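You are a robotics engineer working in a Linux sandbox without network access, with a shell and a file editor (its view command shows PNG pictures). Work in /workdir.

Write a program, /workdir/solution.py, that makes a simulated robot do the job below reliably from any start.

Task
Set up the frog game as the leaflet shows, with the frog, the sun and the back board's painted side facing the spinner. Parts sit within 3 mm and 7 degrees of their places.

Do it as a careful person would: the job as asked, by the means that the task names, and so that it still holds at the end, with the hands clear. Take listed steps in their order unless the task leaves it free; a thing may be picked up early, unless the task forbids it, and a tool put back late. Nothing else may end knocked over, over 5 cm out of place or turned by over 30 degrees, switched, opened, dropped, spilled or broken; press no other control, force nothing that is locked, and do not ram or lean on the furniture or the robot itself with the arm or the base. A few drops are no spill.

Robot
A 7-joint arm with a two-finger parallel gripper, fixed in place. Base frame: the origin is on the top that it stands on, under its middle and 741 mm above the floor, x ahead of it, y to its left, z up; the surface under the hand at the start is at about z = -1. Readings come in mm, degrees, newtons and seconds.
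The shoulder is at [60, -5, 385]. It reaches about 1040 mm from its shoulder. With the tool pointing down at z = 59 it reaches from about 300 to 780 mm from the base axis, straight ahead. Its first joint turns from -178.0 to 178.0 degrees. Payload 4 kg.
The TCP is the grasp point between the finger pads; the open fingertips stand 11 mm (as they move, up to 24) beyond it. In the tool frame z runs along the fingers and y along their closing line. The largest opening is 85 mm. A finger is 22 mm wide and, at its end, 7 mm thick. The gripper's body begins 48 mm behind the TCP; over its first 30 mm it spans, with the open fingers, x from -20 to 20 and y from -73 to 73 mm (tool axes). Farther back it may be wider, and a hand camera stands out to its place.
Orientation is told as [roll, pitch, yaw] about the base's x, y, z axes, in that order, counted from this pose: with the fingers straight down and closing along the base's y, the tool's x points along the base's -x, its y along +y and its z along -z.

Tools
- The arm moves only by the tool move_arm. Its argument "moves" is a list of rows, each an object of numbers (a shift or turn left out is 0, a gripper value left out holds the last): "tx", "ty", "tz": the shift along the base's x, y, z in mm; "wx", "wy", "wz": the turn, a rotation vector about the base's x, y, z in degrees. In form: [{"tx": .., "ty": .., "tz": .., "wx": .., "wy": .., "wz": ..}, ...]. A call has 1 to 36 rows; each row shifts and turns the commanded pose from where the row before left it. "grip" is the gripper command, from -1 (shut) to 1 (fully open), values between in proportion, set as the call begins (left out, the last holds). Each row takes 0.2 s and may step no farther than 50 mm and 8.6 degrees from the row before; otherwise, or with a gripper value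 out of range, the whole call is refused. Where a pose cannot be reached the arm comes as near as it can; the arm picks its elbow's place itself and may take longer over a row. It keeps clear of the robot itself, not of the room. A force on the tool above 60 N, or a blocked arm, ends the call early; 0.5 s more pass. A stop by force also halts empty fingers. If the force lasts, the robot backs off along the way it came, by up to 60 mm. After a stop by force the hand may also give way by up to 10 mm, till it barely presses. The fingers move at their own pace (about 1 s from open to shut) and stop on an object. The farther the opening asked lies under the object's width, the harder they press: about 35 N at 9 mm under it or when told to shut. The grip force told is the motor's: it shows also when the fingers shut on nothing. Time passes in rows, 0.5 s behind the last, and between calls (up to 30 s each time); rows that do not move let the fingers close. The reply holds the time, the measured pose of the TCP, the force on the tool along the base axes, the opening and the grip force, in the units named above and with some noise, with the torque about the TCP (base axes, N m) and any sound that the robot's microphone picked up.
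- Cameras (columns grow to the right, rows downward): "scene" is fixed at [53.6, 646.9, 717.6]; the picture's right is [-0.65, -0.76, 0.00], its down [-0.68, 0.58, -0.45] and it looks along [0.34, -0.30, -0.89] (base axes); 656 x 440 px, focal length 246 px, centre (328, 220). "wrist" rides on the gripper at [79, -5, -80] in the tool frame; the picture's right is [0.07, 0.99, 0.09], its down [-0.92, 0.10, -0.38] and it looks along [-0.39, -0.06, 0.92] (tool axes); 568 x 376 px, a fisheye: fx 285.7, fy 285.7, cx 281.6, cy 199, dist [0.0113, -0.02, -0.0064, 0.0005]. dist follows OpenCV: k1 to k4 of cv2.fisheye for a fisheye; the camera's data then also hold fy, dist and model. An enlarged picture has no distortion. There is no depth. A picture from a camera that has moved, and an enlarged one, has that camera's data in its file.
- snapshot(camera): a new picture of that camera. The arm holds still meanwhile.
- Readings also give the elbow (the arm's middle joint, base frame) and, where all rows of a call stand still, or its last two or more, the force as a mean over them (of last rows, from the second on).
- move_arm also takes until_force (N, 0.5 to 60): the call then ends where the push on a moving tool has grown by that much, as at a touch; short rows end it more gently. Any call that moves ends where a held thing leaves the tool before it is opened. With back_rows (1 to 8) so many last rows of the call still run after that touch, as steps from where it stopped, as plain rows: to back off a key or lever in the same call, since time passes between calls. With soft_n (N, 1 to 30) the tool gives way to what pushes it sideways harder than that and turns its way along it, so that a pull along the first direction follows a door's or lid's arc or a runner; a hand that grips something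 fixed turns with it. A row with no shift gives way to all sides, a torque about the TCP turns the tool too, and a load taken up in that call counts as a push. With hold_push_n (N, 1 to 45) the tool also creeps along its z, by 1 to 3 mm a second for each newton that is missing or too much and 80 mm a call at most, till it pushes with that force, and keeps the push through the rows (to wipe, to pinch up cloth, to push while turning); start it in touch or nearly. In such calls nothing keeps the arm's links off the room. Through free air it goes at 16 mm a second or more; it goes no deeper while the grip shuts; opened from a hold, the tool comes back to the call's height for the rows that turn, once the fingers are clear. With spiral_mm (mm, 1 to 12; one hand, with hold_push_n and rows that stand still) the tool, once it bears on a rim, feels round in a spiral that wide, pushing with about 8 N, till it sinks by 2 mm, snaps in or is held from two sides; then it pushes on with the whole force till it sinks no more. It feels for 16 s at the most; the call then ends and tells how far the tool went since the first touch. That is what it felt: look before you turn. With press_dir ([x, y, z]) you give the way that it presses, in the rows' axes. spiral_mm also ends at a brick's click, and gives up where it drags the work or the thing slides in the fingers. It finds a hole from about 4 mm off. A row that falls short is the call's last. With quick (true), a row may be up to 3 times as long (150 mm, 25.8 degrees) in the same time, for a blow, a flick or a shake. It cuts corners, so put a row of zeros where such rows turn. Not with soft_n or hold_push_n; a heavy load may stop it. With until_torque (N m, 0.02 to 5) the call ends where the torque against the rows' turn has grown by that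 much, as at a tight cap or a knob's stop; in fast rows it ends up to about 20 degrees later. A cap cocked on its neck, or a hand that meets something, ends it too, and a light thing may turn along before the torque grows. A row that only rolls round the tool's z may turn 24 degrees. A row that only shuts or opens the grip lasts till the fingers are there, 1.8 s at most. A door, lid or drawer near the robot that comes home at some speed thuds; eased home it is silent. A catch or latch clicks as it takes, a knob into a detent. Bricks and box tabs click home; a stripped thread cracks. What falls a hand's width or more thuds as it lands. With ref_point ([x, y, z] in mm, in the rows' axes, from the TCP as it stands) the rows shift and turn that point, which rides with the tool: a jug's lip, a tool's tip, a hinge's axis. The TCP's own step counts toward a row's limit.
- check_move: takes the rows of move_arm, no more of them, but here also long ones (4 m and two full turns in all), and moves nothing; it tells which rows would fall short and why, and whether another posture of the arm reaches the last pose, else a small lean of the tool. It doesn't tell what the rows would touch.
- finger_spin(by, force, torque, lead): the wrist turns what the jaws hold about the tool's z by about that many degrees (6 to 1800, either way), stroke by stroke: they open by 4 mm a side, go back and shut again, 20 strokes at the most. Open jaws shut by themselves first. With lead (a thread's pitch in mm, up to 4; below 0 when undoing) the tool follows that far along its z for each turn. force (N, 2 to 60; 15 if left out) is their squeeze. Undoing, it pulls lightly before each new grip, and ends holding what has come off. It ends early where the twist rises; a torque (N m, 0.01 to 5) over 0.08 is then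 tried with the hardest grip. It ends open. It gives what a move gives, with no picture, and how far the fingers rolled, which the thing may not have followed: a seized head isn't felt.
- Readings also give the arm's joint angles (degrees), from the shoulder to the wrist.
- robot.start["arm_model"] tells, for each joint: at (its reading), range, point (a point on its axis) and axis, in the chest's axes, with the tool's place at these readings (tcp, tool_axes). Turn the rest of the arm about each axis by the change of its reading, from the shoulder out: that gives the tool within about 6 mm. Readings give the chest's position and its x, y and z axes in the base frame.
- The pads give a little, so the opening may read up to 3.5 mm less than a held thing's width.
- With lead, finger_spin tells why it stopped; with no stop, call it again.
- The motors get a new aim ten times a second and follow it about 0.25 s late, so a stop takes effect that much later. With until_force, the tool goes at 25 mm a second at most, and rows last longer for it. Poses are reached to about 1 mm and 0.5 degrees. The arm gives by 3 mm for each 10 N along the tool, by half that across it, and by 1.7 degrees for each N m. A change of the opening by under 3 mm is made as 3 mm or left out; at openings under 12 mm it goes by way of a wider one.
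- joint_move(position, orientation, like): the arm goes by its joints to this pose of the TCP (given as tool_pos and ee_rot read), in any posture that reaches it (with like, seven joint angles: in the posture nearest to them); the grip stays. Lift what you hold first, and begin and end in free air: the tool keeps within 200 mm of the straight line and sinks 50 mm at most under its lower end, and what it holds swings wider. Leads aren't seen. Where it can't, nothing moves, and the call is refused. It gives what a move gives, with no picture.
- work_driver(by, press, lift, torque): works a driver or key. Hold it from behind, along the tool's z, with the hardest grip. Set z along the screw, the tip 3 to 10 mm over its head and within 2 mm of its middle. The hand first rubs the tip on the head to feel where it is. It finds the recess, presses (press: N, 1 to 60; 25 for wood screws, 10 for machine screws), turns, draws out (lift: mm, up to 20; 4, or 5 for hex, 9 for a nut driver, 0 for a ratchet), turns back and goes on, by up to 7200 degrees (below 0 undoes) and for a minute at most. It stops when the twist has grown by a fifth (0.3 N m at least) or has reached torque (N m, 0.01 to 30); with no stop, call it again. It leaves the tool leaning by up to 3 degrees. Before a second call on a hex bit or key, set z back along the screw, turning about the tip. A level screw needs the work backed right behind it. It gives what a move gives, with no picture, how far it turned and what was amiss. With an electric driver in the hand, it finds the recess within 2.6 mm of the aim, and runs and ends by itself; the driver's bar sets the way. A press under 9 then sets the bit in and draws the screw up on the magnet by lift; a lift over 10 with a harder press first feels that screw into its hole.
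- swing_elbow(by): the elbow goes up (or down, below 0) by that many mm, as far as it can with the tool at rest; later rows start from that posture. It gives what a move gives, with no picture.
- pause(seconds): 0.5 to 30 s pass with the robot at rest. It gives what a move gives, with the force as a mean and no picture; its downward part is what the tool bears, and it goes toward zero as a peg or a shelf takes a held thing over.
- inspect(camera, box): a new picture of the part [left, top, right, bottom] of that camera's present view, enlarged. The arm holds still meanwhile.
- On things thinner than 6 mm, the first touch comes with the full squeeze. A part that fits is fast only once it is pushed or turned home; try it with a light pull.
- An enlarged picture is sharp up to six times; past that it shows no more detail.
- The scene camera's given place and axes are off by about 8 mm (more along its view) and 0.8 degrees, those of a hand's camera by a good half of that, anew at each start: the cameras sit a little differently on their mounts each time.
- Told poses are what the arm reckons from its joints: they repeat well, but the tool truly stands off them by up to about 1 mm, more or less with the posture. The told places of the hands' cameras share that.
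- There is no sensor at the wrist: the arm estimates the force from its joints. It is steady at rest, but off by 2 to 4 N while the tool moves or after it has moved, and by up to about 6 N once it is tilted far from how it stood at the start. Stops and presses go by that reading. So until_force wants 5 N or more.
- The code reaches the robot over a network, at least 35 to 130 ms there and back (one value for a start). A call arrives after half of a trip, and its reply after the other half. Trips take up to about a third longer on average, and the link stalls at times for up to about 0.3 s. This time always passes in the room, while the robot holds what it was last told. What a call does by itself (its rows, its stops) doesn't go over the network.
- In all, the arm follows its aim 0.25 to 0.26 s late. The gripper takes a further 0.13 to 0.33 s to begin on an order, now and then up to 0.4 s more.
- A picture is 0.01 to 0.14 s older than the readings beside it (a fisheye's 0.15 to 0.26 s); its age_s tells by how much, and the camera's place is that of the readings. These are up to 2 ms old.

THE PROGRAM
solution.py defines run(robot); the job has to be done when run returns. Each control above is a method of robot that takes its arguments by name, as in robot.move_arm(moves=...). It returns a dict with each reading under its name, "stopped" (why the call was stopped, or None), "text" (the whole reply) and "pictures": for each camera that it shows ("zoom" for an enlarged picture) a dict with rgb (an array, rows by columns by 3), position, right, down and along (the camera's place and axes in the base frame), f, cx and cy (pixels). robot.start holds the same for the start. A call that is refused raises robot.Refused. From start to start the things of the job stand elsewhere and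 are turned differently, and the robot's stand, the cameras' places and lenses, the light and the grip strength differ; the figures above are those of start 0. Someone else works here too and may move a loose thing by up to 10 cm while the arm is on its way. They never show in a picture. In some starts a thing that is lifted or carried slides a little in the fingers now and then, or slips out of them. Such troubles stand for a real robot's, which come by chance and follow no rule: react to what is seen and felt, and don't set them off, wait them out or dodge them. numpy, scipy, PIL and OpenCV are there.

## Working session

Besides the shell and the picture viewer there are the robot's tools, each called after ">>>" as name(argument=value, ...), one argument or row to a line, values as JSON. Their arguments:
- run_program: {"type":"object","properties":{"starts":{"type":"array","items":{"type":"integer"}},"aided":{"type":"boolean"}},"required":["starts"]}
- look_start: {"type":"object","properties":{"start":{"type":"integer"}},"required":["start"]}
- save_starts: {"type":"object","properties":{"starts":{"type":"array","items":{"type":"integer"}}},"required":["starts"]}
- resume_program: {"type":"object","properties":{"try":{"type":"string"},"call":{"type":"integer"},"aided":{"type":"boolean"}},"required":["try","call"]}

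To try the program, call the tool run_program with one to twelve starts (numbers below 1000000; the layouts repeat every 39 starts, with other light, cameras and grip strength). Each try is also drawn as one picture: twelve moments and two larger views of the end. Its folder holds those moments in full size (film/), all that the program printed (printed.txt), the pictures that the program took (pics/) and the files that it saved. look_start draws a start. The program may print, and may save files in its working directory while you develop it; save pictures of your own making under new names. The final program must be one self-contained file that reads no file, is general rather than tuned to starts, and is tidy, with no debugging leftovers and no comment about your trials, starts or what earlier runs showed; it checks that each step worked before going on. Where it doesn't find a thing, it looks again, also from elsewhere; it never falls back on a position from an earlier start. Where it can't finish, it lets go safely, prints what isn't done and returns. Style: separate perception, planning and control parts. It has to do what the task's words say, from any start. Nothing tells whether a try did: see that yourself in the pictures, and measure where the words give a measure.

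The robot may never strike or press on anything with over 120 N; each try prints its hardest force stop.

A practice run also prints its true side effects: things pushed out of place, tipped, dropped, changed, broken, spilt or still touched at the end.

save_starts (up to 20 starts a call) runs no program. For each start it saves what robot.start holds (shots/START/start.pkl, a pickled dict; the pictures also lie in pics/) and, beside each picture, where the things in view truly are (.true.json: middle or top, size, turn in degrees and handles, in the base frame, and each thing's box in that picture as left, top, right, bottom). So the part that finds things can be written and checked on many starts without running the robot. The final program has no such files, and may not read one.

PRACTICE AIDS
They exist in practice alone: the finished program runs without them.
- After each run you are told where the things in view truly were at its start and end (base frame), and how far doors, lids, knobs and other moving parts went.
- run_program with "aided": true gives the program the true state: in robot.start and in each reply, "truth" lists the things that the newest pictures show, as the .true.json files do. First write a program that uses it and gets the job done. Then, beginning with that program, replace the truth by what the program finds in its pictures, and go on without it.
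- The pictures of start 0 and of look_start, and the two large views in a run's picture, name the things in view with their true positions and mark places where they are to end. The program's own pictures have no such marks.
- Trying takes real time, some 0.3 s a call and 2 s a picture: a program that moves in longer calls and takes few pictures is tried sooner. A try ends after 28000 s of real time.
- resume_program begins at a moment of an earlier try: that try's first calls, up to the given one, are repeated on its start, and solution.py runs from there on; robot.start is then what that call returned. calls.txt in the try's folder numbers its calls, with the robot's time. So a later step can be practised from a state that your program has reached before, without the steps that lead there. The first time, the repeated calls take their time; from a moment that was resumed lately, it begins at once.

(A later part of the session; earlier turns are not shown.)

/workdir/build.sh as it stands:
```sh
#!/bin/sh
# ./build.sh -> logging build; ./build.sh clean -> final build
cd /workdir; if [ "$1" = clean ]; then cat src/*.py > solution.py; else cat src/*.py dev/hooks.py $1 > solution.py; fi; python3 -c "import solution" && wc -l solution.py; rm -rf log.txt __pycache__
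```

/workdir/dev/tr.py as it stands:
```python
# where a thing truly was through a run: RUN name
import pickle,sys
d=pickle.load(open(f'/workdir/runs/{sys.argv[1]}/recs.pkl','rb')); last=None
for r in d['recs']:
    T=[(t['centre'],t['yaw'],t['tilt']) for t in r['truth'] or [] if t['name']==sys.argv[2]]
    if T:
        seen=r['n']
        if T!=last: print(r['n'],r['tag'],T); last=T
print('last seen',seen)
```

View /workdir/runs/021_start1017/film.png

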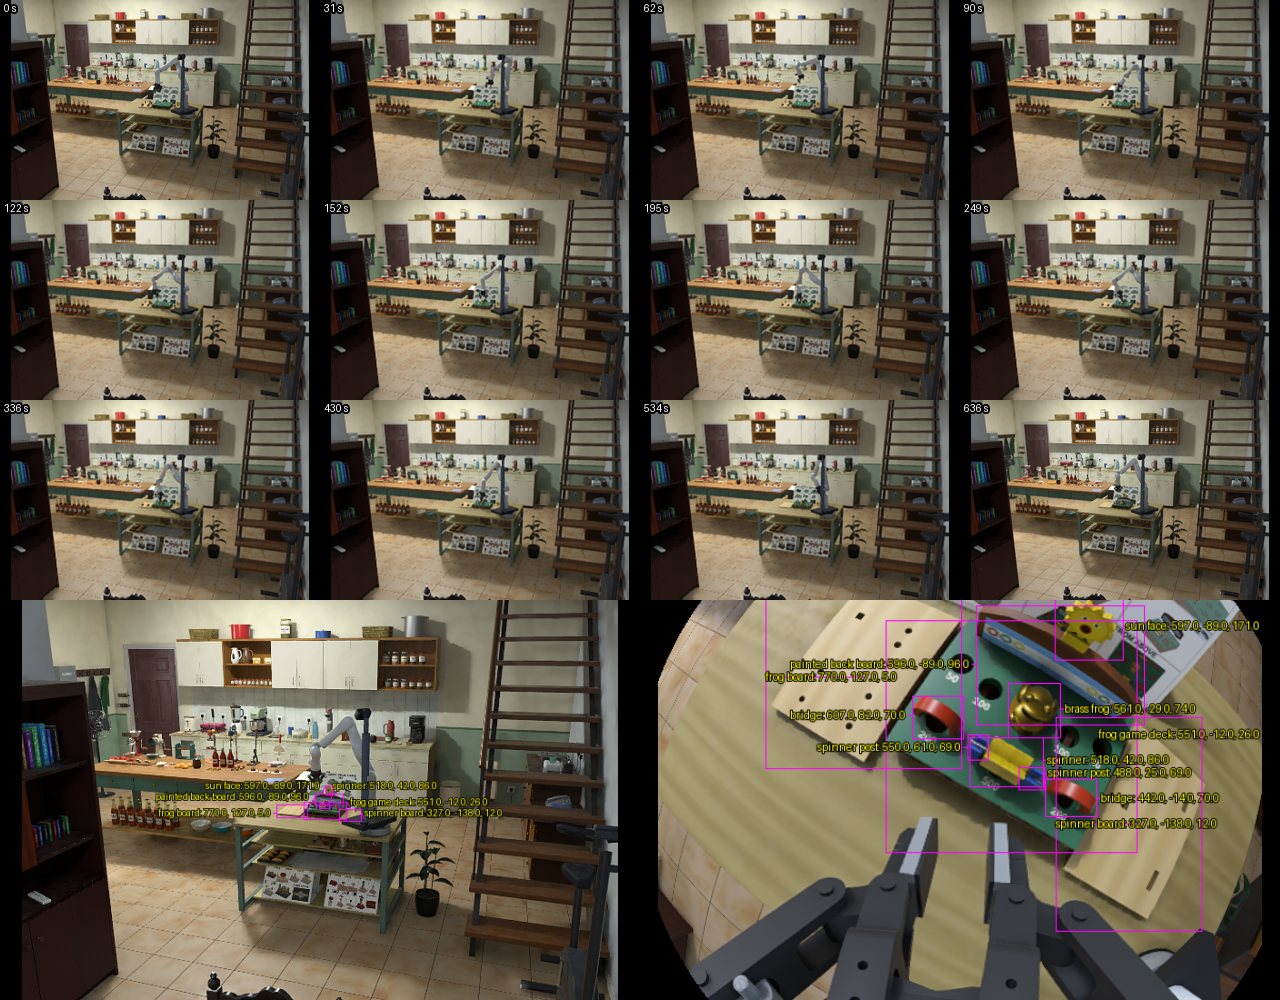

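```bash
cd /workdir && cp solution.py dev/clean_021.py && ./build.sh && sed -n 80,100p dev/hooks.py; cat dev/pic.py; ls runs/021_start1017/pics | tr '\n' ' ' | sed 's/[0-9]*_[a-z]*.json //g' | head -c 1500
```

```text
2258 solution.py
    try: _run(RB[0])
    except Exception: log(traceback.format_exc()); print('CRASH',traceback.format_exc()[-300:])
    pickle.dump(dict(recs=RECS,told=JOB[0].arm.camera.told,error=JOB[0].arm.camera.error,extra=TRUTH),open('recs.pkl','wb'))
    log('END',RB[0].t,'cpu',_time.process_time())
# pictures by call number, with in-hand overlay if there is one: RUN:n:n
from off import *
ims=[]
for a in sys.argv[1:]:
    run,*ns=a.split(':'); vs,cam,ex=load('/workdir/runs/'+run); V={v.n:v for v in vs}
    for n in map(int,ns):
        n=max(k for k in V if k<=n); v=V[n]; i=img(v,f'{run[4:]} {n} {v.tag}')
        for c in ex['calls']:
            if c['kind']=='held' and c['views'][0]==n: p=scene_of(c).parts[c['part']]; overlay(v,p,v.tool@c['pose'],len(p.shape.pieces),i,r=1.1)
        ims.append(i)
sheet(ims,min(4,len(ims)),.65)
000_scene.png 000_wrist.png 005_zoom.png 011_zoom.png 016_zoom.png 022_zoom.png 026_zoom.png 031_zoom.png 037_zoom.png 043_zoom.png 049_zoom.png 054_zoom.png 059_zoom.png 063_zoom.png 070_zoom.png 076_zoom.png 082_zoom.png 087_zoom.png 092_zoom.png 098_zoom.png 110_zoom.png 111_zoom.png 122_zoom.png 127_zoom.png 132_zoom.png 136_zoom.png 142_zoom.png 151_zoom.png 152_zoom.png 162_zoom.png 168_zoom.png 172_zoom.png 176_zoom.png 182_zoom.png 194_zoom.png 195_zoom.png 206_zoom.png 211_zoom.png 215_zoom.png 220_zoom.png 225_zoom.png 233_zoom.png 234_zoom.png 245_zoom.png 246_zoom.png 257_zoom.png 258_zoom.png 271_zoom.png 276_zoom.png 281_zoom.png 286_zoom.png 291_zoom.png 296_zoom.png 300_zoom.png 304_zoom.png 313_zoom.png 314_zoom.png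 322_zoom.png 326_zoom.png 330_zoom.png 334_zoom.png 340_zoom.png 348_zoom.png 349_zoom.png 356_zoom.png 361_zoom.png 365_zoom.png 369_zoom.png 374_zoom.png 382_zoom.png 383_zoom.png 392_zoom.png 396_zoom.png 401_zoom.png 405_zoom.png 411_zoom.png 421_zoom.png 422_zoom.png 434_zoom.png 439_zoom.png 443_zoom.png 447_zoom.png 452_zoom.png 464_zoom.png 465_zoom.png 474_zoom.png 479_zoom.png 480_zoom.png 485_zoom.png 491_zoom.png 496_zoom.png 
```

>>> run_program(
  starts=[1017,1026,1027,1028,1029,1030,1031,1032,1033,1034,1035,1036],
  aided=true,
)

```text
start 1017: the program ran to its end; ended at 480 s after 369 calls; force stops 0; side effects: none; picture: runs/022_start1017/film.png
truly, at the start (base frame, mm): frog game deck middle [551.0, -13.0, 26.0], turned -150.0 degrees; spinner post middle [849.0, 99.0, 27.0], turned 42.0 degrees; spinner post middle [374.0, -113.0, 27.0], turned -157.0 degrees; spinner middle [297.0, -60.0, 29.0], turned 58.0 degrees; bridge middle [774.0, 216.0, 29.0], turned 120.0 degrees; bridge middle [691.0, 168.0, 29.0], turned -60.0 degrees; brass frog middle [768.0, 57.0, 33.0], turned 120.0 degrees; painted back board middle [270.0, -169.0, 54.0], turned -62.0 degrees; sun face middle [396.0, -198.0, 48.0], turned 28.0 degrees; frog board middle [770.0, 127.0, 5.0], turned -150.0 degrees; spinner board middle [327.0, -138.0, 12.0], turned -152.0 degrees
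truly, at the end (base frame, mm): frog game deck middle [551.0, -13.0, 26.0], turned -150.0 degrees; spinner post middle [488.0, 26.0, 69.0], turned -150.0 degrees; spinner post middle [549.0, 61.0, 69.0], turned -150.0 degrees; spinner middle [518.0, 43.0, 86.0], turned 30.0 degrees; bridge middle [442.0, -14.0, 70.0], turned -150.0 degrees; bridge middle [607.0, 82.0, 70.0], turned -150.0 degrees; brass frog middle [561.0, -29.0, 74.0], turned -150.0 degrees; painted back board middle [596.0, -89.0, 96.0], turned -150.0 degrees; sun face middle [596.0, -89.0, 171.0], turned -150.0 degrees; frog board middle [770.0, 127.0, 5.0], turned -150.0 degrees; spinner board middle [327.0, -138.0, 12.0], turned -152.0 degrees
truly, parts that move: pizza box front wall turns from 90 (shut) to 0 (open) degrees: -0 at the start, -0 to -0 on the way, -0 at the end; pizza box inner wall turns from 90 (shut) to 0 (open) degrees: 0 at the start, 0 to 0 on the way, 0 at the end
The frog game is set up.

start 1026: the program ran to its end; ended at 511 s after 390 calls; force stops 0; side effects: none; picture: runs/022_start1026/film.png
truly, at the start (base frame, mm): frog game deck middle [429.0, 161.0, 28.0], turned -124.0 degrees; spinner post middle [646.0, 389.0, 29.0], turned 56.0 degrees; spinner post middle [304.0, -12.0, 29.0], turned 45.0 degrees; spinner middle [204.0, -17.0, 30.0], turned -57.0 degrees; bridge middle [535.0, 459.0, 30.0], turned 146.0 degrees; bridge middle [483.0, 384.0, 30.0], turned -34.0 degrees; brass frog middle [593.0, 321.0, 34.0], turned 146.0 degrees; painted back board middle [241.0, -104.0, 54.0], turned -34.0 degrees; sun face middle [342.0, -61.0, 49.0], turned 62.0 degrees; frog board middle [567.0, 381.0, 8.0], turned -124.0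 degrees
truly, at the end (base frame, mm): frog game deck middle [429.0, 161.0, 28.0], turned -124.0 degrees; spinner post middle [361.0, 167.0, 68.0], turned 56.0 degrees; spinner post middle [399.0, 223.0, 68.0], turned 56.0 degrees; spinner middle [380.0, 195.0, 84.0], turned 55.0 degrees; bridge middle [337.0, 115.0, 69.0], turned 55.0 degrees; bridge middle [439.0, 264.0, 69.0], turned -124.0 degrees; brass frog middle [444.0, 151.0, 73.0], turned -124.0 degrees; painted back board middle [498.0, 114.0, 93.0], turned -124.0 degrees; sun face middle [499.0, 113.0, 164.0], turned -124.0 degrees; frog board middle [567.0, 381.0, 8.0], turned -124.0 degrees; spinner board middle [276.0, -54.0, 14.0], turned -124.0 degrees
The frog game is set up.

start 1027: the program ran to its end; ended at 472 s after 376 calls; force stops 0; side effects: none; picture: runs/022_start1027/film.png
truly, at the start (base frame, mm): frog game deck middle [500.0, 209.0, 19.0], turned -122.0 degrees; spinner post middle [734.0, 448.0, 20.0], turned -126.0 degrees; spinner post middle [364.0, 77.0, 20.0], turned -140.0 degrees; spinner middle [338.0, 135.0, 21.0], turned -52.0 degrees; bridge middle [642.0, 527.0, 21.0], turned 134.0 degrees; bridge middle [585.0, 466.0, 21.0], turned -43.0 degrees; brass frog middle [677.0, 394.0, 24.0], turned 140.0 degrees; painted back board middle [304.0, -5.0, 43.0], turned -36.0 degrees; sun face middle [428.0, -5.0, 38.0], turned 70.0 degrees; frog game leaflet middle [718.0, 99.0, 126.0], turned -128.0 degrees; spinner board middle [337.0, 40.0, 7.0], turned -126.0 degrees; frog board middle [661.0, 452.0, 1.0], turned -133.0 degrees
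truly, at the end (base frame, mm): frog game deck middle [500.0, 210.0, 19.0], turned -122.0 degrees; spinner post middle [436.0, 214.0, 56.0], turned -122.0 degrees; spinner post middle [469.0, 266.0, 56.0], turned -122.0 degrees; spinner middle [452.0, 240.0, 70.0], turned -122.0 degrees; bridge middle [417.0, 165.0, 57.0], turned -122.0 degrees; bridge middle [505.0, 305.0, 57.0], turned -122.0 degrees; brass frog middle [514.0, 201.0, 61.0], turned -123.0 degrees; painted back board middle [565.0, 169.0, 79.0], turned -122.0 degrees; sun face middle [566.0, 170.0, 144.0], turned -122.0 degrees; frog game leaflet middle [718.0, 99.0, 126.0], turned -128.0 degrees; spinner board middle [337.0, 40.0, 7.0], turned -126.0 degrees; frog board middle [662.0, 452.0, 1.0], turned -133.0 degrees
The frog game is set up.

start 1028: the program ran to its end; ended at 658 s after 502 calls; force stops 0; side effects: none; picture: runs/022_start1028/film.png
truly, at the start (base frame, mm): frog game deck middle [479.0, 179.0, 26.0], turned -121.0 degrees; spinner post middle [703.0, 419.0, 27.0], turned -115.0 degrees; spinner post middle [381.0, 13.0, 27.0], turned 51.0 degrees; spinner middle [337.0, -29.0, 28.0], turned -50.0 degrees; bridge middle [586.0, 479.0, 28.0], turned 151.0 degrees; bridge middle [540.0, 399.0, 28.0], turned -29.0 degrees; brass frog middle [656.0, 346.0, 32.0], turned 151.0 degrees; painted back board middle [327.0, -85.0, 52.0], turned -29.0 degrees; sun face middle [416.0, -39.0, 47.0], turned -106.0 degrees; frog game leaflet middle [656.0, -23.0, 130.0], turned -120.0 degrees; spinner board middle [356.0, -32.0, 12.0], turned -119.0 degrees
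truly, at the end (base frame, mm): frog game deck middle [479.0, 179.0, 26.0], turned -121.0 degrees; spinner post middle [409.0, 182.0, 66.0], turned 59.0 degrees; spinner post middle [444.0, 239.0, 66.0], turned 59.0 degrees; spinner middle [427.0, 210.0, 82.0], turned 59.0 degrees; bridge middle [389.0, 126.0, 68.0], turned 59.0 degrees; bridge middle [482.0, 284.0, 68.0], turned 59.0 degrees; brass frog middle [495.0, 170.0, 72.0], turned -120.0 degrees; painted back board middle [552.0, 136.0, 92.0], turned -120.0 degrees; sun face middle [552.0, 136.0, 163.0], turned -120.0 degrees; frog board middle [625.0, 404.0, 6.0], turned -119.0 degrees; spinner board middle [356.0, -32.0, 12.0], turned -119.0 degrees
left bridge: it slipped out of the fingers; trying again.
back board: it slipped out of the fingers; trying again.
The frog game is set up.

start 1029: the program ran to its end; ended at 459 s after 356 calls; force stops 0; side effects: none; picture: runs/022_start1029/film.png
truly, at the start (base frame, mm): frog game deck middle [540.0, 147.0, 19.0], turned -125.0 degrees; spinner post middle [762.0, 358.0, 20.0], turned 49.0 degrees; spinner post middle [416.0, -32.0, 20.0], turned 136.0 degrees; spinner middle [377.0, -56.0, 21.0], turned 122.0 degrees; bridge middle [661.0, 439.0, 21.0], turned 139.0 degrees; bridge middle [602.0, 372.0, 21.0], turned -41.0 degrees; brass frog middle [703.0, 297.0, 25.0], turned 134.0 degrees; painted back board middle [341.0, -111.0, 44.0], turned -44.0 degrees; sun face middle [444.0, -98.0, 39.0], turned 47.0 degrees; frog game leaflet middle [688.0, -82.0, 124.0], turned -127.0 degrees; spinner board middle [382.0, -68.0, 6.0], turned -134.0 degrees
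truly, at the end (base frame, mm): frog game deck middle [540.0, 147.0, 19.0], turned -125.0 degrees; spinner post middle [472.0, 155.0, 58.0], turned 55.0 degrees; spinner post middle [510.0, 209.0, 58.0], turned -125.0 degrees; spinner middle [491.0, 181.0, 74.0], turned -125.0 degrees; bridge middle [449.0, 103.0, 60.0], turned -125.0 degrees; bridge middle [550.0, 248.0, 60.0], turned -125.0 degrees; brass frog middle [554.0, 137.0, 63.0], turned -125.0 degrees; painted back board middle [608.0, 100.0, 83.0], turned -125.0 degrees; sun face middle [609.0, 99.0, 153.0], turned -125.0 degrees; frog board middle [684.0, 359.0, -1.0], turned -131.0 degrees; spinner board middle [382.0, -68.0, 6.0], turned -134.0 degrees
The frog game is set up.

start 1030: the program ran to its end; ended at 494 s after 368 calls; force stops 0; side effects: none; picture: runs/022_start1030/film.png
truly, at the start (base frame, mm): frog game deck middle [505.0, -32.0, 21.0], turned -146.0 degrees; spinner post middle [796.0, 99.0, 22.0], turned 32.0 degrees; spinner post middle [318.0, -134.0, 22.0], turned -53.0 degrees; spinner middle [261.0, -60.0, 24.0], turned -120.0 degrees; bridge middle [718.0, 213.0, 24.0], turned 122.0 degrees; bridge middle [637.0, 162.0, 24.0], turned -58.0 degrees; brass frog middle [716.0, 55.0, 28.0], turned 122.0 degrees; painted back board middle [218.0, -195.0, 49.0], turned -59.0 degrees; sun face middle [344.0, -218.0, 43.0], turned 31.0 degrees; frog game leaflet middle [596.0, -276.0, 125.0], turned -149.0 degrees; spinner board middle [273.0, -162.0, 8.0], turned -149.0 degrees
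truly, at the end (base frame, mm): frog game deck middle [505.0, -32.0, 21.0], turned -146.0 degrees; spinner post middle [440.0, 2.0, 64.0], turned 35.0 degrees; spinner post middle [498.0, 41.0, 64.0], turned 34.0 degrees; spinner middle [469.0, 22.0, 80.0], turned -146.0 degrees; bridge middle [396.0, -41.0, 65.0], turned 35.0 degrees; bridge middle [553.0, 66.0, 65.0], turned -146.0 degrees; brass frog middle [516.0, -47.0, 69.0], turned -146.0 degrees; painted back board middle [555.0, -105.0, 90.0], turned -146.0 degrees; sun face middle [554.0, -105.0, 164.0], turned -145.0 degrees; frog board middle [717.0, 124.0, 1.0], turned -148.0 degrees; spinner board middle [273.0, -162.0, 8.0], turned -149.0 degrees
The frog game is set up.

start 1031: the program ran to its end; ended at 465 s after 360 calls; force stops 0; side effects: none; picture: runs/022_start1031/film.png
truly, at the start (base frame, mm): frog game deck middle [363.0, 400.0, 20.0], turned -93.0 degrees; spinner post middle [426.0, 703.0, 21.0], turned 85.0 degrees; spinner post middle [335.0, 186.0, 21.0], turned -19.0 degrees; spinner middle [246.0, 179.0, 22.0], turned -6.0 degrees; bridge middle [289.0, 709.0, 22.0], turned 175.0 degrees; bridge middle [281.0, 615.0, 22.0], turned -5.0 degrees; brass frog middle [413.0, 614.0, 26.0], turned 175.0 degrees; painted back board middle [309.0, 73.0, 48.0], turned -13.0 degrees; sun face middle [395.0, 161.0, 42.0], turned 75.0 degrees
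truly, at the end (base frame, mm): frog game deck middle [363.0, 400.0, 20.0], turned -93.0 degrees; spinner post middle [298.0, 369.0, 62.0], turned 87.0 degrees; spinner post middle [302.0, 438.0, 62.0], turned 87.0 degrees; spinner middle [300.0, 404.0, 79.0], turned 87.0 degrees; bridge middle [305.0, 310.0, 64.0], turned -94.0 degrees; bridge middle [316.0, 497.0, 64.0], turned -94.0 degrees; brass frog middle [383.0, 398.0, 68.0], turned -93.0 degrees; painted back board middle [451.0, 395.0, 89.0], turned -93.0 degrees; sun face middle [451.0, 395.0, 162.0], turned -93.0 degrees; frog board middle [358.0, 656.0, -1.0], turned -95.0 degrees; spinner board middle [323.0, 135.0, 6.0], turned -103.0 degrees
The frog game is set up.

start 1032: the program ran to its end; ended at 475 s after 371 calls; force stops 0; side effects: none; picture: runs/022_start1032/film.png
truly, at the start (base frame, mm): frog game deck middle [460.0, 44.0, 18.0], turned -137.0 degrees; spinner post middle [723.0, 227.0, 19.0], turned 45.0 degrees; spinner post middle [297.0, -109.0, 19.0], turned 18.0 degrees; spinner middle [227.0, -113.0, 21.0], turned -95.0 degrees; bridge middle [629.0, 315.0, 21.0], turned 135.0 degrees; bridge middle [565.0, 252.0, 21.0], turned -45.0 degrees; brass frog middle [659.0, 171.0, 24.0], turned 135.0 degrees; painted back board middle [202.0, -165.0, 44.0], turned -60.0 degrees; sun face middle [301.0, -205.0, 39.0], turned 46.0 degrees; frog board middle [646.0, 234.0, -1.0], turned -135.0 degrees
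truly, at the end (base frame, mm): frog game deck middle [460.0, 44.0, 18.0], turned -137.0 degrees; spinner post middle [395.0, 66.0, 58.0], turned 43.0 degrees; spinner post middle [443.0, 110.0, 58.0], turned 43.0 degrees; spinner middle [419.0, 87.0, 74.0], turned 43.0 degrees; bridge middle [361.0, 19.0, 59.0], turned 43.0 degrees; bridge middle [490.0, 141.0, 59.0], turned -137.0 degrees; brass frog middle [472.0, 30.0, 63.0], turned -136.0 degrees; painted back board middle [516.0, -16.0, 83.0], turned -137.0 degrees; sun face middle [516.0, -16.0, 153.0], turned -136.0 degrees; frog board middle [646.0, 234.0, -1.0], turned -135.0 degrees
The frog game is set up.

start 1033: the program ran to its end; ended at 460 s after 356 calls; force stops 0; side effects: none; picture: runs/022_start1033/film.png
truly, at the start (base frame, mm): frog game deck middle [481.0, 48.0, 20.0], turned -122.0 degrees; spinner post middle [710.0, 266.0, 21.0], turned 50.0 degrees; spinner post middle [317.0, -85.0, 21.0], turned 137.0 degrees; spinner middle [232.0, -55.0, 23.0], turned 64.0 degrees; bridge middle [606.0, 347.0, 23.0], turned 140.0 degrees; bridge middle [547.0, 278.0, 23.0], turned -40.0 degrees; brass frog middle [650.0, 204.0, 26.0], turned 140.0 degrees; painted back board middle [249.0, -173.0, 47.0], turned -38.0 degrees; sun face middle [367.0, -129.0, 41.0], turned 70.0 degrees; frog board middle [631.0, 267.0, 1.0], turned -130.0 degrees
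truly, at the end (base frame, mm): frog game deck middle [481.0, 48.0, 20.0], turned -122.0 degrees; spinner post middle [413.0, 52.0, 61.0], turned 58.0 degrees; spinner post middle [448.0, 108.0, 61.0], turned -122.0 degrees; spinner middle [431.0, 80.0, 77.0], turned 58.0 degrees; bridge middle [391.0, -1.0, 62.0], turned 58.0 degrees; bridge middle [487.0, 151.0, 62.0], turned -122.0 degrees; brass frog middle [496.0, 38.0, 66.0], turned -122.0 degrees; painted back board middle [552.0, 2.0, 86.0], turned -122.0 degrees; sun face middle [552.0, 3.0, 157.0], turned -123.0 degrees; frog board middle [631.0, 267.0, 1.0], turned -130.0 degrees; spinner board middle [286.0, -125.0, 7.0], turned -128.0 degrees
The frog game is set up.

start 1034: the program ran to its end; ended at 500 s after 366 calls; force stops 0; side effects: none; picture: runs/022_start1034/film.png
truly, at the start (base frame, mm): frog game deck middle [499.0, -21.0, 18.0], turned -144.0 degrees; spinner post middle [812.0, 127.0, 19.0], turned 37.0 degrees; spinner post middle [326.0, -135.0, 19.0], turned -50.0 degrees; spinner middle [279.0, -97.0, 20.0], turned 79.0 degrees; bridge middle [729.0, 227.0, 20.0], turned 128.0 degrees; bridge middle [658.0, 172.0, 20.0], turned -52.0 degrees; brass frog middle [742.0, 80.0, 24.0], turned 128.0 degrees; painted back board middle [241.0, -205.0, 44.0], turned -51.0 degrees; sun face middle [350.0, -198.0, 38.0], turned 32.0 degrees
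truly, at the end (base frame, mm): frog game deck middle [499.0, -21.0, 18.0], turned -144.0 degrees; spinner post middle [438.0, 7.0, 58.0], turned 36.0 degrees; spinner post middle [491.0, 46.0, 58.0], turned 36.0 degrees; spinner middle [465.0, 26.0, 73.0], turned -144.0 degrees; bridge middle [398.0, -34.0, 59.0], turned 36.0 degrees; bridge middle [542.0, 71.0, 59.0], turned -144.0 degrees; brass frog middle [510.0, -36.0, 63.0], turned -144.0 degrees; painted back board middle [548.0, -89.0, 83.0], turned -144.0 degrees; sun face middle [547.0, -88.0, 152.0], turned -143.0 degrees; frog board middle [736.0, 144.0, -2.0], turned -142.0 degrees; spinner board middle [288.0, -167.0, 5.0], turned -141.0 degrees
The frog game is set up.

start 1035: the program ran to its end; ended at 483 s after 384 calls; force stops 0; side effects: none; picture: runs/022_start1035/film.png
truly, at the start (base frame, mm): frog game deck middle [363.0, 388.0, 22.0], turned -104.0 degrees; spinner post middle [491.0, 679.0, 23.0], turned -94.0 degrees; spinner post middle [316.0, 191.0, 23.0], turned 165.0 degrees; spinner middle [262.0, 153.0, 24.0], turned 143.0 degrees; bridge middle [354.0, 708.0, 24.0], turned 166.0 degrees; bridge middle [331.0, 614.0, 24.0], turned -14.0 degrees; brass frog middle [464.0, 592.0, 28.0], turned -16.0 degrees; painted back board middle [286.0, 77.0, 50.0], turned -15.0 degrees; sun face middle [384.0, 157.0, 44.0], turned -124.0 degrees
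truly, at the end (base frame, mm): frog game deck middle [363.0, 388.0, 22.0], turned -104.0 degrees; spinner post middle [291.0, 368.0, 65.0], turned -104.0 degrees; spinner post middle [309.0, 438.0, 65.0], turned -104.0 degrees; spinner middle [300.0, 403.0, 82.0], turned -104.0 degrees; bridge middle [287.0, 308.0, 66.0], turned -104.0 degrees; bridge middle [334.0, 494.0, 66.0], turned -104.0 degrees; brass frog middle [382.0, 384.0, 70.0], turned -104.0 degrees; painted back board middle [449.0, 366.0, 92.0], turned -104.0 degrees; sun face middle [449.0, 366.0, 167.0], turned -104.0 degrees; spinner board middle [303.0, 139.0, 8.0], turned -105.0 degrees
The frog game is set up.

start 1036: the program ran to its end; ended at 1048 s after 616 calls; force stops 0; side effects: none; picture: runs/022_start1036/film.png
truly, at the start (base frame, mm): frog game deck middle [558.0, 97.0, 26.0], turned -142.0 degrees; spinner post middle [807.0, 288.0, 27.0], turned 43.0 degrees; spinner post middle [402.0, -24.0, 27.0], turned -126.0 degrees; spinner middle [323.0, 1.0, 29.0], turned 54.0 degrees; bridge middle [716.0, 376.0, 28.0], turned 133.0 degrees; bridge middle [653.0, 316.0, 28.0], turned -47.0 degrees; brass frog middle [743.0, 234.0, 32.0], turned 133.0 degrees; painted back board middle [327.0, -100.0, 52.0], turned -44.0 degrees; sun face middle [424.0, -104.0, 46.0], turned 44.0 degrees; frog game leaflet middle [712.0, -85.0, 132.0], turned -132.0 degrees; spinner board middle [368.0, -59.0, 14.0], turned -134.0 degrees; frog board middle [731.0, 297.0, 7.0], turned -137.0 degrees
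truly, at the end (base frame, mm): frog game deck middle [574.0, 105.0, 26.0], turned -146.0 degrees; spinner post middle [515.0, 136.0, 65.0], turned 34.0 degrees; spinner post middle [569.0, 172.0, 65.0], turned -147.0 degrees; spinner middle [542.0, 154.0, 80.0], turned 34.0 degrees; bridge middle [476.0, 98.0, 66.0], turned -147.0 degrees; bridge middle [619.0, 194.0, 66.0], turned 34.0 degrees; brass frog middle [584.0, 90.0, 70.0], turned -146.0 degrees; painted back board middle [336.0, -53.0, 52.0], turned -57.0 degrees; sun face middle [441.0, -72.0, 46.0], turned 32.0 degrees; frog board middle [731.0, 297.0, 7.0], turned -137.0 degrees
truly, parts that move: bread bin lid turns from 0 (shut) to 78 (open) degrees: -0 at the start, -0 to -0 on the way, -0 at the end
spinner: it has moved; trying again.
Stopped: the back board is nowhere to be seen.
Not in place: back board, sun.
```

```bash
cd /workdir && ./dev/sum.sh 022 | cut -c1-190; grep -n "^[>=!]" runs/022_start1036/log.txt | awk '/fill back board/{p=1} p' | cut -c1-170 | head -50
```

```text
== runs/022_start1017 s=1.0720 sup=0.998 true 1.0730 END 480.5 cpu 38.31093
   miss [0.3, 0.8, 0.8, 0.8, 1.0, 0.5, 0.5, 0.3]
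    spinner #198: held [-0.5, -0.4, -1.5, 0.2, 1.0, 0.1] 0.57 err [0. 0.3 0.6] yaw 3
    right bridge #274: lower None [-0.6 -1.1 3.7 0. -0.2 0.1]
== runs/022_start1026 s=1.0101 sup=0.997 true 1.0115 END 510.8 cpu 39.95983
   miss [0.3, 0.7, 0.6, 0.7, 0.7, 0.5, 0.4, 0.5]
    right post #158: held [-0.0, -0.2, 3.2, 0.0, 0.7, 0.0] 1.0 err [-0.2 0. -1.1] ya
    left bridge #259: held [0.3, -0.2, 3.5, 0.2, 2.2, -0.1] 1.0 err [0.3 0.5 0. ] yaw -
    back board #325: held [5.0, -0.3, 18.2, -0.1, 0.6, 0.0] 1.0 err [ 0. -0.8 0.7] ya
    sun #360: held [0.1, -0.4, 11.3, 0.6, -1.4, 0.1] 0.99 err [0.7 0.2 0.5] yaw -
== runs/022_start1027 s=0.9253 sup=0.996 true 0.9269 END 472.1 cpu 34.62358
   miss [0.7, 0.6, 0.6, 1.5, 0.6, 0.4, 0.5, 1.0]
== runs/022_start1028 s=1.0145 sup=0.893 true 1.0192 END 658.0 cpu 45.33417
   miss [0.5, 0.9, 0.4, 1.4, 0.9, 0.6, 0.9, 0.7]
    spinner #198: held [-0.1, -0.2, 4.5, 0.0, -0.1, -0.0] 1.0 err [ 0.2 -0.6 -0.2] ya
    left bridge: insert failed #263: it slipped out of the fingers
    back board: insert failed #388: it slipped out of the fingers
    sun #475: held [0.6, -0.3, 3.6, -0.2, 0.4, -0.1] 1.0 err [0.3 0.5 0.6] yaw -
== runs/022_start1029 s=0.9925 sup=0.997 true 0.9961 END 459.3 cpu 37.50157
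   miss [1.1, 0.6, 0.4, 0.5, 0.8, 0.6, 0.8, 1.1]
    left post #120: held [-0.2, -0.2, 2.7, 0.0, 0.6, -0.0] 1.0 err [ 0.3 0. -0.2] ya
    right bridge #258: held [-0.8, -0.2, 5.2, 0.0, -4.7, 0.0] 0.93 err [-0. 0.7 0.5] ya
== runs/022_start1030 s=1.0613 sup=0.998 true 1.0615 END 494.3 cpu 37.51921
   miss [0.8, 0.5, 1.1, 1.1, 0.7, 0.6, 0.8, 0.3]
    spinner #197: held [-0.1, -0.0, -0.6, -0.1, -2.4, -0.0] 0.99 err [-0.8 -0.6 -0.3] ya
    right bridge #268: held [-0.4, -0.0, 5.4, -0.1, 1.4, 0.0] 1.0 err [0.2 0.6 0.8] yaw 3
    back board #300: held [2.4, -0.0, 19.2, -0.0, -0.1, -0.0] 1.0 err [ 0.2 0.3 -0. ] ya
== runs/022_start1031 s=1.0566 sup=0.998 true 1.0576 END 465.1 cpu 34.77556
   miss [0.9, 0.6, 0.9, 0.8, 1.3, 0.4, 0.3, 1.2]
== runs/022_start1032 s=0.9949 sup=0.998 true 0.9961 END 475.1 cpu 37.25133
   miss [0.6, 0.5, 0.8, 1.0, 0.2, 0.2, 0.8, 0.4]
== runs/022_start1033 s=1.0109 sup=0.996 true 1.0115 END 459.6 cpu 37.51441
   miss [0.3, 0.6, 0.6, 1.1, 1.2, 0.9, 0.9, 0.4]
== runs/022_start1034 s=0.9946 sup=0.996 true 0.9961 END 499.6 cpu 43.73917
   miss [0.6, 0.7, 0.8, 1.0, 0.5, 0.7, 0.9, 0.5]
    right post #158: held [-0.6, -0.2, 1.6, -0.0, 4.5, 0.0] 1.0 err [ 0.2 -0.1 1.3] ya
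    spinner #194: held [-0.0, 0.0, -0.0, 0.0, 0.0, 0.0] 0.54 err [-1.4 0. -0.9] ya
    back board #304: lower None [-0.2 0.7 3.6 0. 0.1 -0. ]
== runs/022_start1035 s=1.0709 sup=0.948 true 1.0769 END 483.3 cpu 35.59823
   miss [0.9, 1.1, 0.2, 0.7, 0.9, 1.0, 0.7, 0.4]
== runs/022_start1036 s=0.9715 sup=0.998 true 0.9730 END 1047.7 cpu 296.144
   miss [0.9, 0.3, 0.3, 1.0, 0.5, 1.2]
    spinner: pick failed #189: it has moved
    left bridge #275: held [-0.1, 0.0, 2.6, -0.1, 1.5, 0.1] 1.0 err [-0.1 1. 0.3] ya
    back board #329: q=0.46 back board c=[ 340.9 -379. 173.2] yaw=-77.3 tilt=46.0 | err [ 4.9 -326. 121.2] yaw -57.0 tilt 18
    back board #333: q=0.27 back board c=[ 396.3 -398.1 207.1] yaw=-135.8 tilt=23.1 | err [ 60.3 -345.1 155.1] yaw -57.0 tilt 18
    back board #374: q=0.54 back board c=[ 541.2 -436.9 21.3] yaw=-136.7 tilt=24.4 | err [ 205.2 -383.9 -30.7] yaw -57.0 tilt 18
    back board #378: q=0.56 back board c=[ 542.1 -436.3 21.1] yaw=43.3 tilt=24.4 | err [ 206.1 -383.3 -30.9] yaw -57.0 tilt 18
    back board #382: q=0.44 back board c=[ 541.9 -436.2 20.7] yaw=43.2 tilt=24.4 | err [ 205.9 -383.2 -31.3] yaw -57.0 tilt 18
     #412 REFUSED joint_move it found no way there; nothing moved
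    back board #418: q=0.34 back board c=[312. 282.6 238.8] yaw=43.2 tilt=3.5 | err [-24. 335.6 186.8] yaw -57.0 tilt 18
    back board #422: q=0.49 back board c=[318.3 276.3 274.6] yaw=-136.8 tilt=17.3 | err [-17.7 329.3 222.6] yaw -57.0 tilt 18
    back board #444: q=0.49 back board c=[666.4 175.1 -1.9] yaw=-100.7 tilt=67.1 | err [330.4 228.1 -53.9] yaw -57.0 tilt 18
    back board #448: q=0.39 back board c=[666.4 175.1 -1.1] yaw=-105.0 tilt=70.1 | err [330.4 228.1 -53.1] yaw -57.0 tilt 18
    back board #471: q=0.06 back board c=[444.8 396.7 140.4] yaw=36.0 tilt=12.6 | err [108.8 449.7 88.4] yaw -57.0 tilt 18
    back board #507: q=0.47 back board c=[1060.5 56.9 8.3] yaw=42.1 tilt=2.3 | err [724.5 109.9 -43.7] yaw -57.0 tilt 18
465:> fill back board #321 t=420.5
466:> study back board #321 t=420.5
473:= locate 0.1s back board [ 423. -300.  136.] up=True q=0.00
474:= locate 2.2s back board [ 482. -262.  195.] up=False q=0.27
475:= locate 2.2s back board [ 363. -353.  195.] up=False q=0.46
476:= relocate 4.5s q=0.46 back board c=[ 340.9 -379.   173.2] yaw=-77.3 tilt=46.0 | err [   4.9 -326.   121.2] yaw -57.0 tilt 18
477:= front_votes 0.0s 0.25
481:= locate 0.2s back board [ 341. -379.  173.] up=True q=0.20
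482:= locate 3.2s back board [ 386. -362.  232.] up=False q=0.27
483:= locate 3.2s back board [ 365. -439.  134.] up=False q=0.26
484:= relocate 6.7s q=0.27 back board c=[ 396.3 -398.1  207.1] yaw=-135.8 tilt=23.1 | err [  60.3 -345.1  155.1] yaw -57.0 tilt 18
485:> find_deck #333 t=437.9
487:= fit_deck 0.0s [0. 0. 0. 0. 0. 0.] sup=0.00 cov=0.00
491:= fit_deck 0.0s [ 0.9  0.   0.  -0.   0.   1.5] sup=0.97 cov=0.49
492:> sweep #338 t=450.7
504:> take_stock #352 t=470.5
505:= locate 0.2s back board [ 566. -420.   69.] up=True q=0.35
506:= locate 0.3s back board [ 475. -427.  132.] up=True q=0.22
507:= locate 0.2s back board [ 510. -546.  125.] up=True q=0.19
508:= locate 0.2s back board [ 440. -504.  139.] up=True q=0.25
509:= locate 0.2s back board [ 461. -609.   27.] up=True q=0.19
510:= locate 0.3s back board [ 342. -609.   55.] up=True q=0.29
511:= locate 0.3s sun [ 510. -343.  160.] up=True q=0.18
512:= locate 0.3s sun [ 559. -301.  132.] up=True q=0.30
513:= locate 0.5s sun [ 552. -371.  153.] up=True q=0.33
514:= locate 0.4s sun [ 412. -154.  139.] up=True q=0.29
515:= locate 0.4s sun [ 335. -210.  160.] up=True q=0.19
516:= locate 0.5s sun [ 510. -294.  160.] up=True q=0.29
517:= locate 3.1s back board [ 566. -420.   69.] up=False q=0.43
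518:= locate 3.1s back board [ 475. -427.  132.] up=False q=0.30
519:= locate 2.5s back board [ 510. -546.  125.] up=False q=0.37
520:= locate 3.1s back board [ 440. -504.  139.] up=False q=0.29
521:= locate 3.0s back board [ 461. -609.   27.] up=False q=0.37
522:= locate 3.0s back board [ 342. -609.   55.] up=False q=0.26
523:= take_stock ['back board', 'sun']
524:> sweep #352 t=470.5
536:> take_stock #366 t=517.1
537:= locate 0.1s back board [ 467. -322.  132.] up=True q=0.37
538:= locate 0.1s back board [ 502. -420.   55.] up=True q=0.68
539:= locate 0.3s sun [446. -70.  27.] up=True q=0.85
540:= take_stock []
541:> study back board #366 t=517.1
548:= locate 0.1s back board [ 498. -378.   82.] up=True q=0.00
549:= locate 2.1s back board [ 557. -438.   22.] up=False q=0.54
550:= locate 2.1s back board [ 438. -410.  141.] up=False q=0.30
551:= relocate 4.4s q=0.54 back board c=[ 541.2 -436.9   21.3] yaw=-136.7 tilt=24.4 | err [ 205.2 -383.9  -30.7] yaw -57.0 tilt 18
552:= front_votes 0.0s -0.87
556:= locate 0.2s back board [ 541. -437.   21.] up=True q=0.22
557:= locate 2.5s back board [ 600. -490.  -11.] up=False q=0.33
558:= locate 3.2s back board [ 516. -497.   -4.] up=False q=0.40
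```

```bash
cd /workdir && grep -n "^[>=!]" runs/022_start1036/log.txt | awk '/find_leaflet/{p=1} /fill frog/{p=0} /pick failed #189/{p=1} /fill left bridge/{p=0} p' | cut -c1-150 | head -75; grep -n "take_stock\|locate.*back board" runs/022_start1036/log.txt | awk -F: '$1>560' | grep -v "up=False q=0.[0-4]" | cut -c1-100 | head -40; cd dev; python3 tr.py 022_start1036 'painted back board' | head
```

```text
35:> find_leaflet #31 t=48.8
43:> sweep #40 t=62.5
54:> sweep #53 t=80.3
66:> find_tray #67 t=97.6
67:> take_stock #67 t=97.6
68:= locate 1.0s frog [325.   5.  27.] up=True q=0.25
69:= locate 0.8s frog [ 423. -107.   41.] up=True q=0.20
70:= locate 0.2s frog [ 563. -135.   55.] up=True q=0.00
71:= locate 0.0s frog [556.  -2. 153.] up=True q=0.00
72:= locate 0.2s frog [ 493. -107.  160.] up=True q=0.00
73:= locate 0.6s post [402. -23.  41.] up=True q=0.91
74:= locate 0.5s post [402. -23.  48.] up=True q=0.56
75:= locate 0.1s post [584.  -9. 118.] up=True q=0.00
76:= locate 0.1s post [528.  12. 160.] up=True q=0.00
77:= locate 0.2s spinner [325.   5.  27.] up=True q=0.85
78:= locate 0.5s bridge [ 290. -275.  139.] up=True q=0.17
79:= locate 0.3s bridge [ 234. -289.  104.] up=True q=0.23
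80:= locate 0.1s bridge [164. -72. 160.] up=True q=0.17
81:= locate 0.5s bridge [ 290. -275.  139.] up=True q=0.17
82:= locate 0.3s bridge [ 234. -289.  104.] up=True q=0.23
83:= locate 0.2s bridge [164. -72. 160.] up=True q=0.17
84:= locate 0.2s back board [304. -79.  62.] up=True q=0.54
85:= locate 0.2s back board [ 360. -135.   48.] up=True q=0.54
86:= locate 0.3s back board [ 353. -289.  160.] up=True q=0.71
87:= locate 0.5s sun [325.   5.  34.] up=True q=0.67
88:= locate 0.2s sun [ 423. -107.   41.] up=True q=0.90
89:= take_stock ['frog', 'post', 'bridge', 'bridge']
90:> find_tray #67 t=97.6
91:> take_stock #67 t=97.6
92:= locate 0.7s frog [744. 233.  27.] up=True q=0.89
93:= locate 0.5s post [807. 289.  41.] up=True q=0.94
94:= locate 0.3s bridge [653. 317.  41.] up=True q=0.94
95:= locate 0.2s bridge [716. 380.  41.] up=True q=0.95
96:= take_stock []
274:! pick failed #189: it has moved
275:! fill failed #189: it has moved
278:> review #191 t=266.3
279:> find_deck #191 t=266.3
282:= fit_deck 0.0s [-0.8  1.7  0.   0.  -0.  -1.1] sup=0.05 cov=0.82
286:= fit_deck 0.0s [ 0.8  0.4 -0.  -0.   0.   1.5] sup=0.90 cov=0.89
287:> sweep #197 t=270.6
300:= review ['frog', 'left post', 'right post']
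301:> fill spinner #212 t=289.1
302:> study spinner #212 t=289.1
309:= locate 0.1s spinner [323.   1.  28.] up=True q=0.23
310:= locate 1.1s spinner [361.  53.  31.] up=False q=0.96
311:= locate 1.0s spinner [326. -10.  87.] up=False q=0.22
312:= relocate 2.3s q=0.96 spinner c=[365.4  55.8  27.9] yaw=40.9 tilt=0.0 | err [ 0.4  0.8 -1.1] yaw 41.0 tilt 0
316:= relocate 0.1s q=0.96 spinner c=[365.2  55.5  27.8] yaw=40.8 tilt=0.0 | err [ 0.2  0.5 -1.2] yaw 41.0 tilt 0
317:> choose #224 t=303.5
318:= choose cost 0.0 g0 spinner tilt 0>0 gcost 0.0 open 40 skew 0 pick [310.  10.  40.   0.  -0.  30.] put [506.  18.  93.   0.   0.  16.]
319:> pick #225 t=303.5
331:= pick gap 26.5 width 26.6
332:> insert #235 t=318.6
334:> find_deck #237 t=321.9
337:= fit_deck 0.0s [-0.4  0.2 -0.   0.   0.  -0. ] sup=1.00 cov=0.56
338:> check_hold #239 t=323.0
340:= hold_seen 0.0s spinner [ 0. -0.  0.  0.  0.  0.] sup=0.99 spinner c=[542.3 154.1 125.5] yaw=33.2 tilt=0.5 | err [ 0.3  0.1 -0.5] yaw 33.0 tilt 0
341:> press_home #240 t=323.0
342:> lower #240 t=323.0
347:= lower None [ 0.7  0.4 -0.5 -0.1 -0.   0.3]
351:= press_home True [-0.1 -0.1  0.3 -0.  -0.  -0.2]
352:> release #245 t=330.0
357:> study spinner #249 t=334.2
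361:= relocate 0.1s q=0.99 spinner c=[542.3 154.4  79.8] yaw=33.7 tilt=11.1 | err [ 0.3  0.4 -0.2] yaw 34.0 tilt 11
362:= fill spinner miss [1.  0.3]
564:= locate 0.2s back board [ 542. -436.   21.] up=True q=0.24
567:= relocate 8.1s q=0.44 back board c=[ 541.9 -436.2   20.7] yaw=43.2 tilt=24.4 | err [ 205.9 -383
580:> take_stock #396 t=576.0
581:= locate 0.2s back board [347. -72.  55.] up=True q=0.61
582:= locate 0.2s back board [305.  -2.  34.] up=True q=0.34
583:= locate 0.2s back board [ 550. -247.  146.] up=True q=0.20
584:= locate 0.2s back board [ 382. -142.   27.] up=True q=0.55
585:= locate 0.2s back board [515. 124.  83.] up=True q=0.25
586:= locate 0.1s back board [ 438. -310.  160.] up=True q=0.36
593:= take_stock ['back board']
605:> take_stock #409 t=617.0
606:= locate 0.2s back board [355. -86.  48.] up=True q=0.37
607:= locate 0.2s back board [313. -16.  55.] up=True q=0.35
608:= locate 0.2s back board [ 390. -156.    6.] up=True q=0.50
609:= locate 0.1s back board [341. 271. 160.] up=True q=0.63
610:= take_stock []
619:= locate 0.1s back board [294. 261. 151.] up=True q=0.00
622:= relocate 4.7s q=0.34 back board c=[312.  282.6 238.8] yaw=43.2 tilt=3.5 | err [-24.  335.6 186
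627:= locate 0.2s back board [312. 283. 239.] up=True q=0.24
630:= relocate 6.1s q=0.49 back board c=[318.3 276.3 274.6] yaw=-136.8 tilt=17.3 | err [-17.7 329.3 
643:> take_stock #436 t=658.5
644:= locate 0.3s back board [394. -73.  69.] up=True q=0.33
645:= locate 0.3s back board [828. 102. 153.] up=True q=0.03
646:= locate 0.2s back board [513. 123.  76.] up=True q=0.42
647:= locate 0.4s back board [ 394. -157.   20.] up=True q=0.38
648:= locate 0.2s back board [583. 172.  76.] up=True q=0.25
649:= locate 0.3s back board [660. 228.  20.] up=True q=0.45
655:= locate 3.2s back board [660. 228.  20.] up=False q=0.68
656:= take_stock []
664:= locate 0.1s back board [677. 229. -11.] up=True q=0.21
667:= relocate 4.5s q=0.49 back board c=[666.4 175.1  -1.9] yaw=-100.7 tilt=67.1 | err [330.4 228.1 
672:= locate 0.2s back board [666. 175.  -2.] up=True q=0.24
675:= relocate 6.2s q=0.39 back board c=[666.4 175.1  -1.1] yaw=-105.0 tilt=70.1 | err [330.4 228.1 
689:> take_stock #463 t=721.6
690:= locate 0.2s back board [375.  31. 125.] up=True q=0.21
691:= locate 0.1s back board [312. -25.  20.] up=True q=0.33
692:= locate 0.2s back board [403. -74.  97.] up=True q=0.46
693:= locate 0.1s back board [501. 374. 160.] up=True q=0.40
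694:= locate 0.1s back board [382. 367. 125.] up=True q=0.78
695:= take_stock []
4  [([327.0, -100.0, 52.0], -44.0, 0)]
189 pick [([359.0, -39.0, 52.0], -56.0, 19)]
193 find_deck [([336.0, -53.0, 52.0], -57.0, 18)]
last seen 615
```

```bash
cd /workdir/dev && cat off.py | head -60; cat t14.py; python3 pic.py 022_start1036:44:48:53:386:391:396:400:409
```

```text
# offline loader: from off import *
import glob,pickle,json,os,sys,time
for _f in sorted(glob.glob('/workdir/src/*.py')): exec(compile(open(_f).read(),_f,'exec'))
np.set_printoptions(suppress=True,precision=2,linewidth=200)
def load(run):
    run=glob.glob(f'/workdir/runs/{int(run):03d}_*')[0] if str(run).isdigit() else run
    d=pickle.load(open(run+'/recs.pkl','rb')); cam=HandCamera.__new__(HandCamera); cam.told=d['told']; cam.error=d['error']; vs=[]
    fs=sorted(glob.glob(run+'/pics/*_zoom.png'),key=lambda f:int(os.path.basename(f).split('_')[0]))
    for r,f in zip(d['recs'],fs):
        p=json.load(open(f[:-3]+'json')); p['rgb']=cv2.imread(f)[...,::-1]
        v=View(p,cam,r['gap']); v.tag=r['tag']; v.n=r['n']; v.truth=r['truth']; v.gap=r['gap']; vs.append(v)
    return vs,cam,d['extra']
def sheet(ims,cols,sc=1,out='/workdir/dev/v.png'):
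    H=max(i.shape[0] for i in ims); W=max(i.shape[1] for i in ims); o=np.zeros(((len(ims)+cols-1)//cols*H,cols*W,3),np.uint8)
    for k,i in enumerate(ims): o[k//cols*H:k//cols*H+i.shape[0],k%cols*W:k%cols*W+i.shape[1]]=i
    cv2.imwrite(out,cv2.resize(o,None,fx=sc,fy=sc,interpolation=cv2.INTER_AREA))
def img(v,text=None):
    i=np.ascontiguousarray(v.rgb[...,::-1].astype('u1')); cv2.putText(i,text or f'{v.n} {v.tag}',(5,24),0,.8,(0,255,255),2); return i
def dots(i,px,c=(0,0,255),r=2):
    for u in np.nan_to_num(np.clip(px,-1e4,1e4)): cv2.circle(i,(int(u[0]*16),int(u[1]*16)),int(r*16),c,-1,cv2.LINE_AA,4)
    return i
SH={'spinner post':post_shape,'bridge':bridge_shape,'brass frog':frog_shape,'spinner':spinner_shape,'painted back board':back_board_shape,'sun face':sun_shape}
def true_pose(t,s):
    z={'spinner':t['centre'][2],'sun face':t['foot_top_z'][0]}.get(t['name'],t['foot_top_z'][0]+13*s)
    return shift(*t['centre'][:2],z)@turn(z=t['yaw'])
def cal_runs():
    for run,(e,D,s) in pickle.load(open('/workdir/dev/cal.pkl','rb')).items():
        vs,cam,ex=load(run); cam.error=e; cam.strangeness=strangeness_table([v for v in vs if v.tag=='tray'])
        seen={}
        for v in vs: seen.update({(t['name'],tuple(t['centre'])):t for t in v.truth})
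        yield run,vs,D,s,list(seen.values())

from types import SimpleNamespace as NS
PAINT={'spinner post':'blue','bridge':'red','brass frog':'gold','spinner':'gold','painted back board':'brown','sun face':'gold'}
def overlay(v,part,P,count,i=None,blockers=(),r=1.3):
    i=img(v) if i is None else i; pose=inverse(v.pose)@P
    pts,n=outline(part.shape,v,pose,count); rays=apply(pose,pts); return dots(i,v.pixels(rays)[v.shows(rays,blockers)],(0,255,0),r)
KIND={'spinner post':POST,'bridge':BRIDGE,'brass frog':FROG,'spinner':SPINNER,'painted back board':BACK_BOARD,'sun face':SUN}
def mk(kind,s,pose=None): return Part(kind.make(s),pose,kind=kind)
def layout(n):
    o={}
    for f in glob.glob(f'/workdir/shots/{n}/**/*.true.json',recursive=True):
        d=json.load(open(f)); d=d if isinstance(d,list) else d.get('things',d)
        for t in d: o[(t['name'],tuple(t['centre']))]=t
    T=list(o.values()); by=lambda n:[t for t in T if t['name']==n]
    d=by('frog game deck')[0]; s=d['size'][0]/260; sc=Scene(); sc.furnish(shift(*d['centre'][:2],d['foot_top_z'][0]+55*s)@turn(z=d['yaw']),s); z=sc.ground[2,3]
    for t in by('frog game leaflet'): sc.leaflet.pose=shift(*t['centre'][:2],z)@turn(z=t['yaw'])@shift(y=-97)
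    for side,nm in((-1,'frog board'),(1,'spinner board')):
        for t in by(nm): sc.trays[side].pose=shift(*t['centre'][:2],z)@turn(z=t['yaw'])
    for t in T:
        if t['name'] in KIND:
            p=[p for p in sc.parts if p.kind is KIND[t['name']] and p.pose is None][0]; p.pose=true_pose(t,s)
            if t['foot_top_z'][0]>z+1: p.pose[2,3]=z+16*s+(13.6*s if p.kind is SPINNER else 0)
    return sc
def load2(run):
    vs,cam,ex=load('/workdir/runs/'+run); sw=[v for v in vs if v.tag=='sweep']
    if ex['calls']: d=ex['calls'][0]['scene']; sc=Scene(); sc.furnish(d['deck'],d['scale']); cam.palette=Palette(dict(zip(sc.trays.values(),(sw[:3],sw[3:6]))))
    return {v.n:v for v in vs},ex['calls']
def scene_of(c):
    d=c['scene']; sc=Scene(); sc.furnish(d['deck'],d['scale']); sc.leaflet.pose=d['leaflet']
# stock-taking and relocation regression on recorded runs
from off import *
from multiprocessing import Pool
KN={'spinner post':'post','brass frog':'frog','painted back board':'back board','sun face':'sun'}
def err(p,P,views):
    T=[t for v in views for t in (v.truth or []) if KN.get(t['name'],t['name'])==p.kind.name]
    c=apply(P,(p.shape.corners.min(0)+p.shape.corners.max(0))/2)
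    return min([np.linalg.norm(c-t['centre']) for t in T] or [-1])
def one(run):
    V,C=load2(run); S=[c for c in C if c['kind']=='stock'][:2]; sc=scene_of(S[0])
    for p in sc.parts: p.pose=None
    s=Scout(None,sc); vs=[]
    for c in S: vs+=[V[n] for n in c['views']]; s.take_stock(vs[-3:],c['middle'])
    out=run+' stock '+' '.join(f'{p.kind.name[:3]} '+('NONE' if p.pose is None else f'{err(p,p.pose,vs):.1f}/{quality_of(settle_part(p,vs,p.pose,sc.blockers(p))[1]):.2f}') for p in sc.parts)+'\n     q/err'
    for c in C:
        if c['kind']=='relocate':
            sc=scene_of(c); p=sc.parts[c['part']]; vs=[V[n] for n in c['views']]; q,P=relocate(p,vs,sc.blockers(p)); e=err(p,P,vs[-1:])
            if q<.88 or e>1.8: out+=f' #{c["n"]} {p.kind.name[:3]} {q:.2f}/{e:.1f}'
    import resource; return out+f" mem {resource.getrusage(0).ru_maxrss//1024}"
cv2.setNumThreads(1)
runs=[os.path.basename(r) for a in sys.argv[1:] for r in sorted(glob.glob(f'/workdir/runs/{a}'))]
for o in Pool(2,maxtasksperchild=1).imap(one,runs): print(o,flush=True)
```

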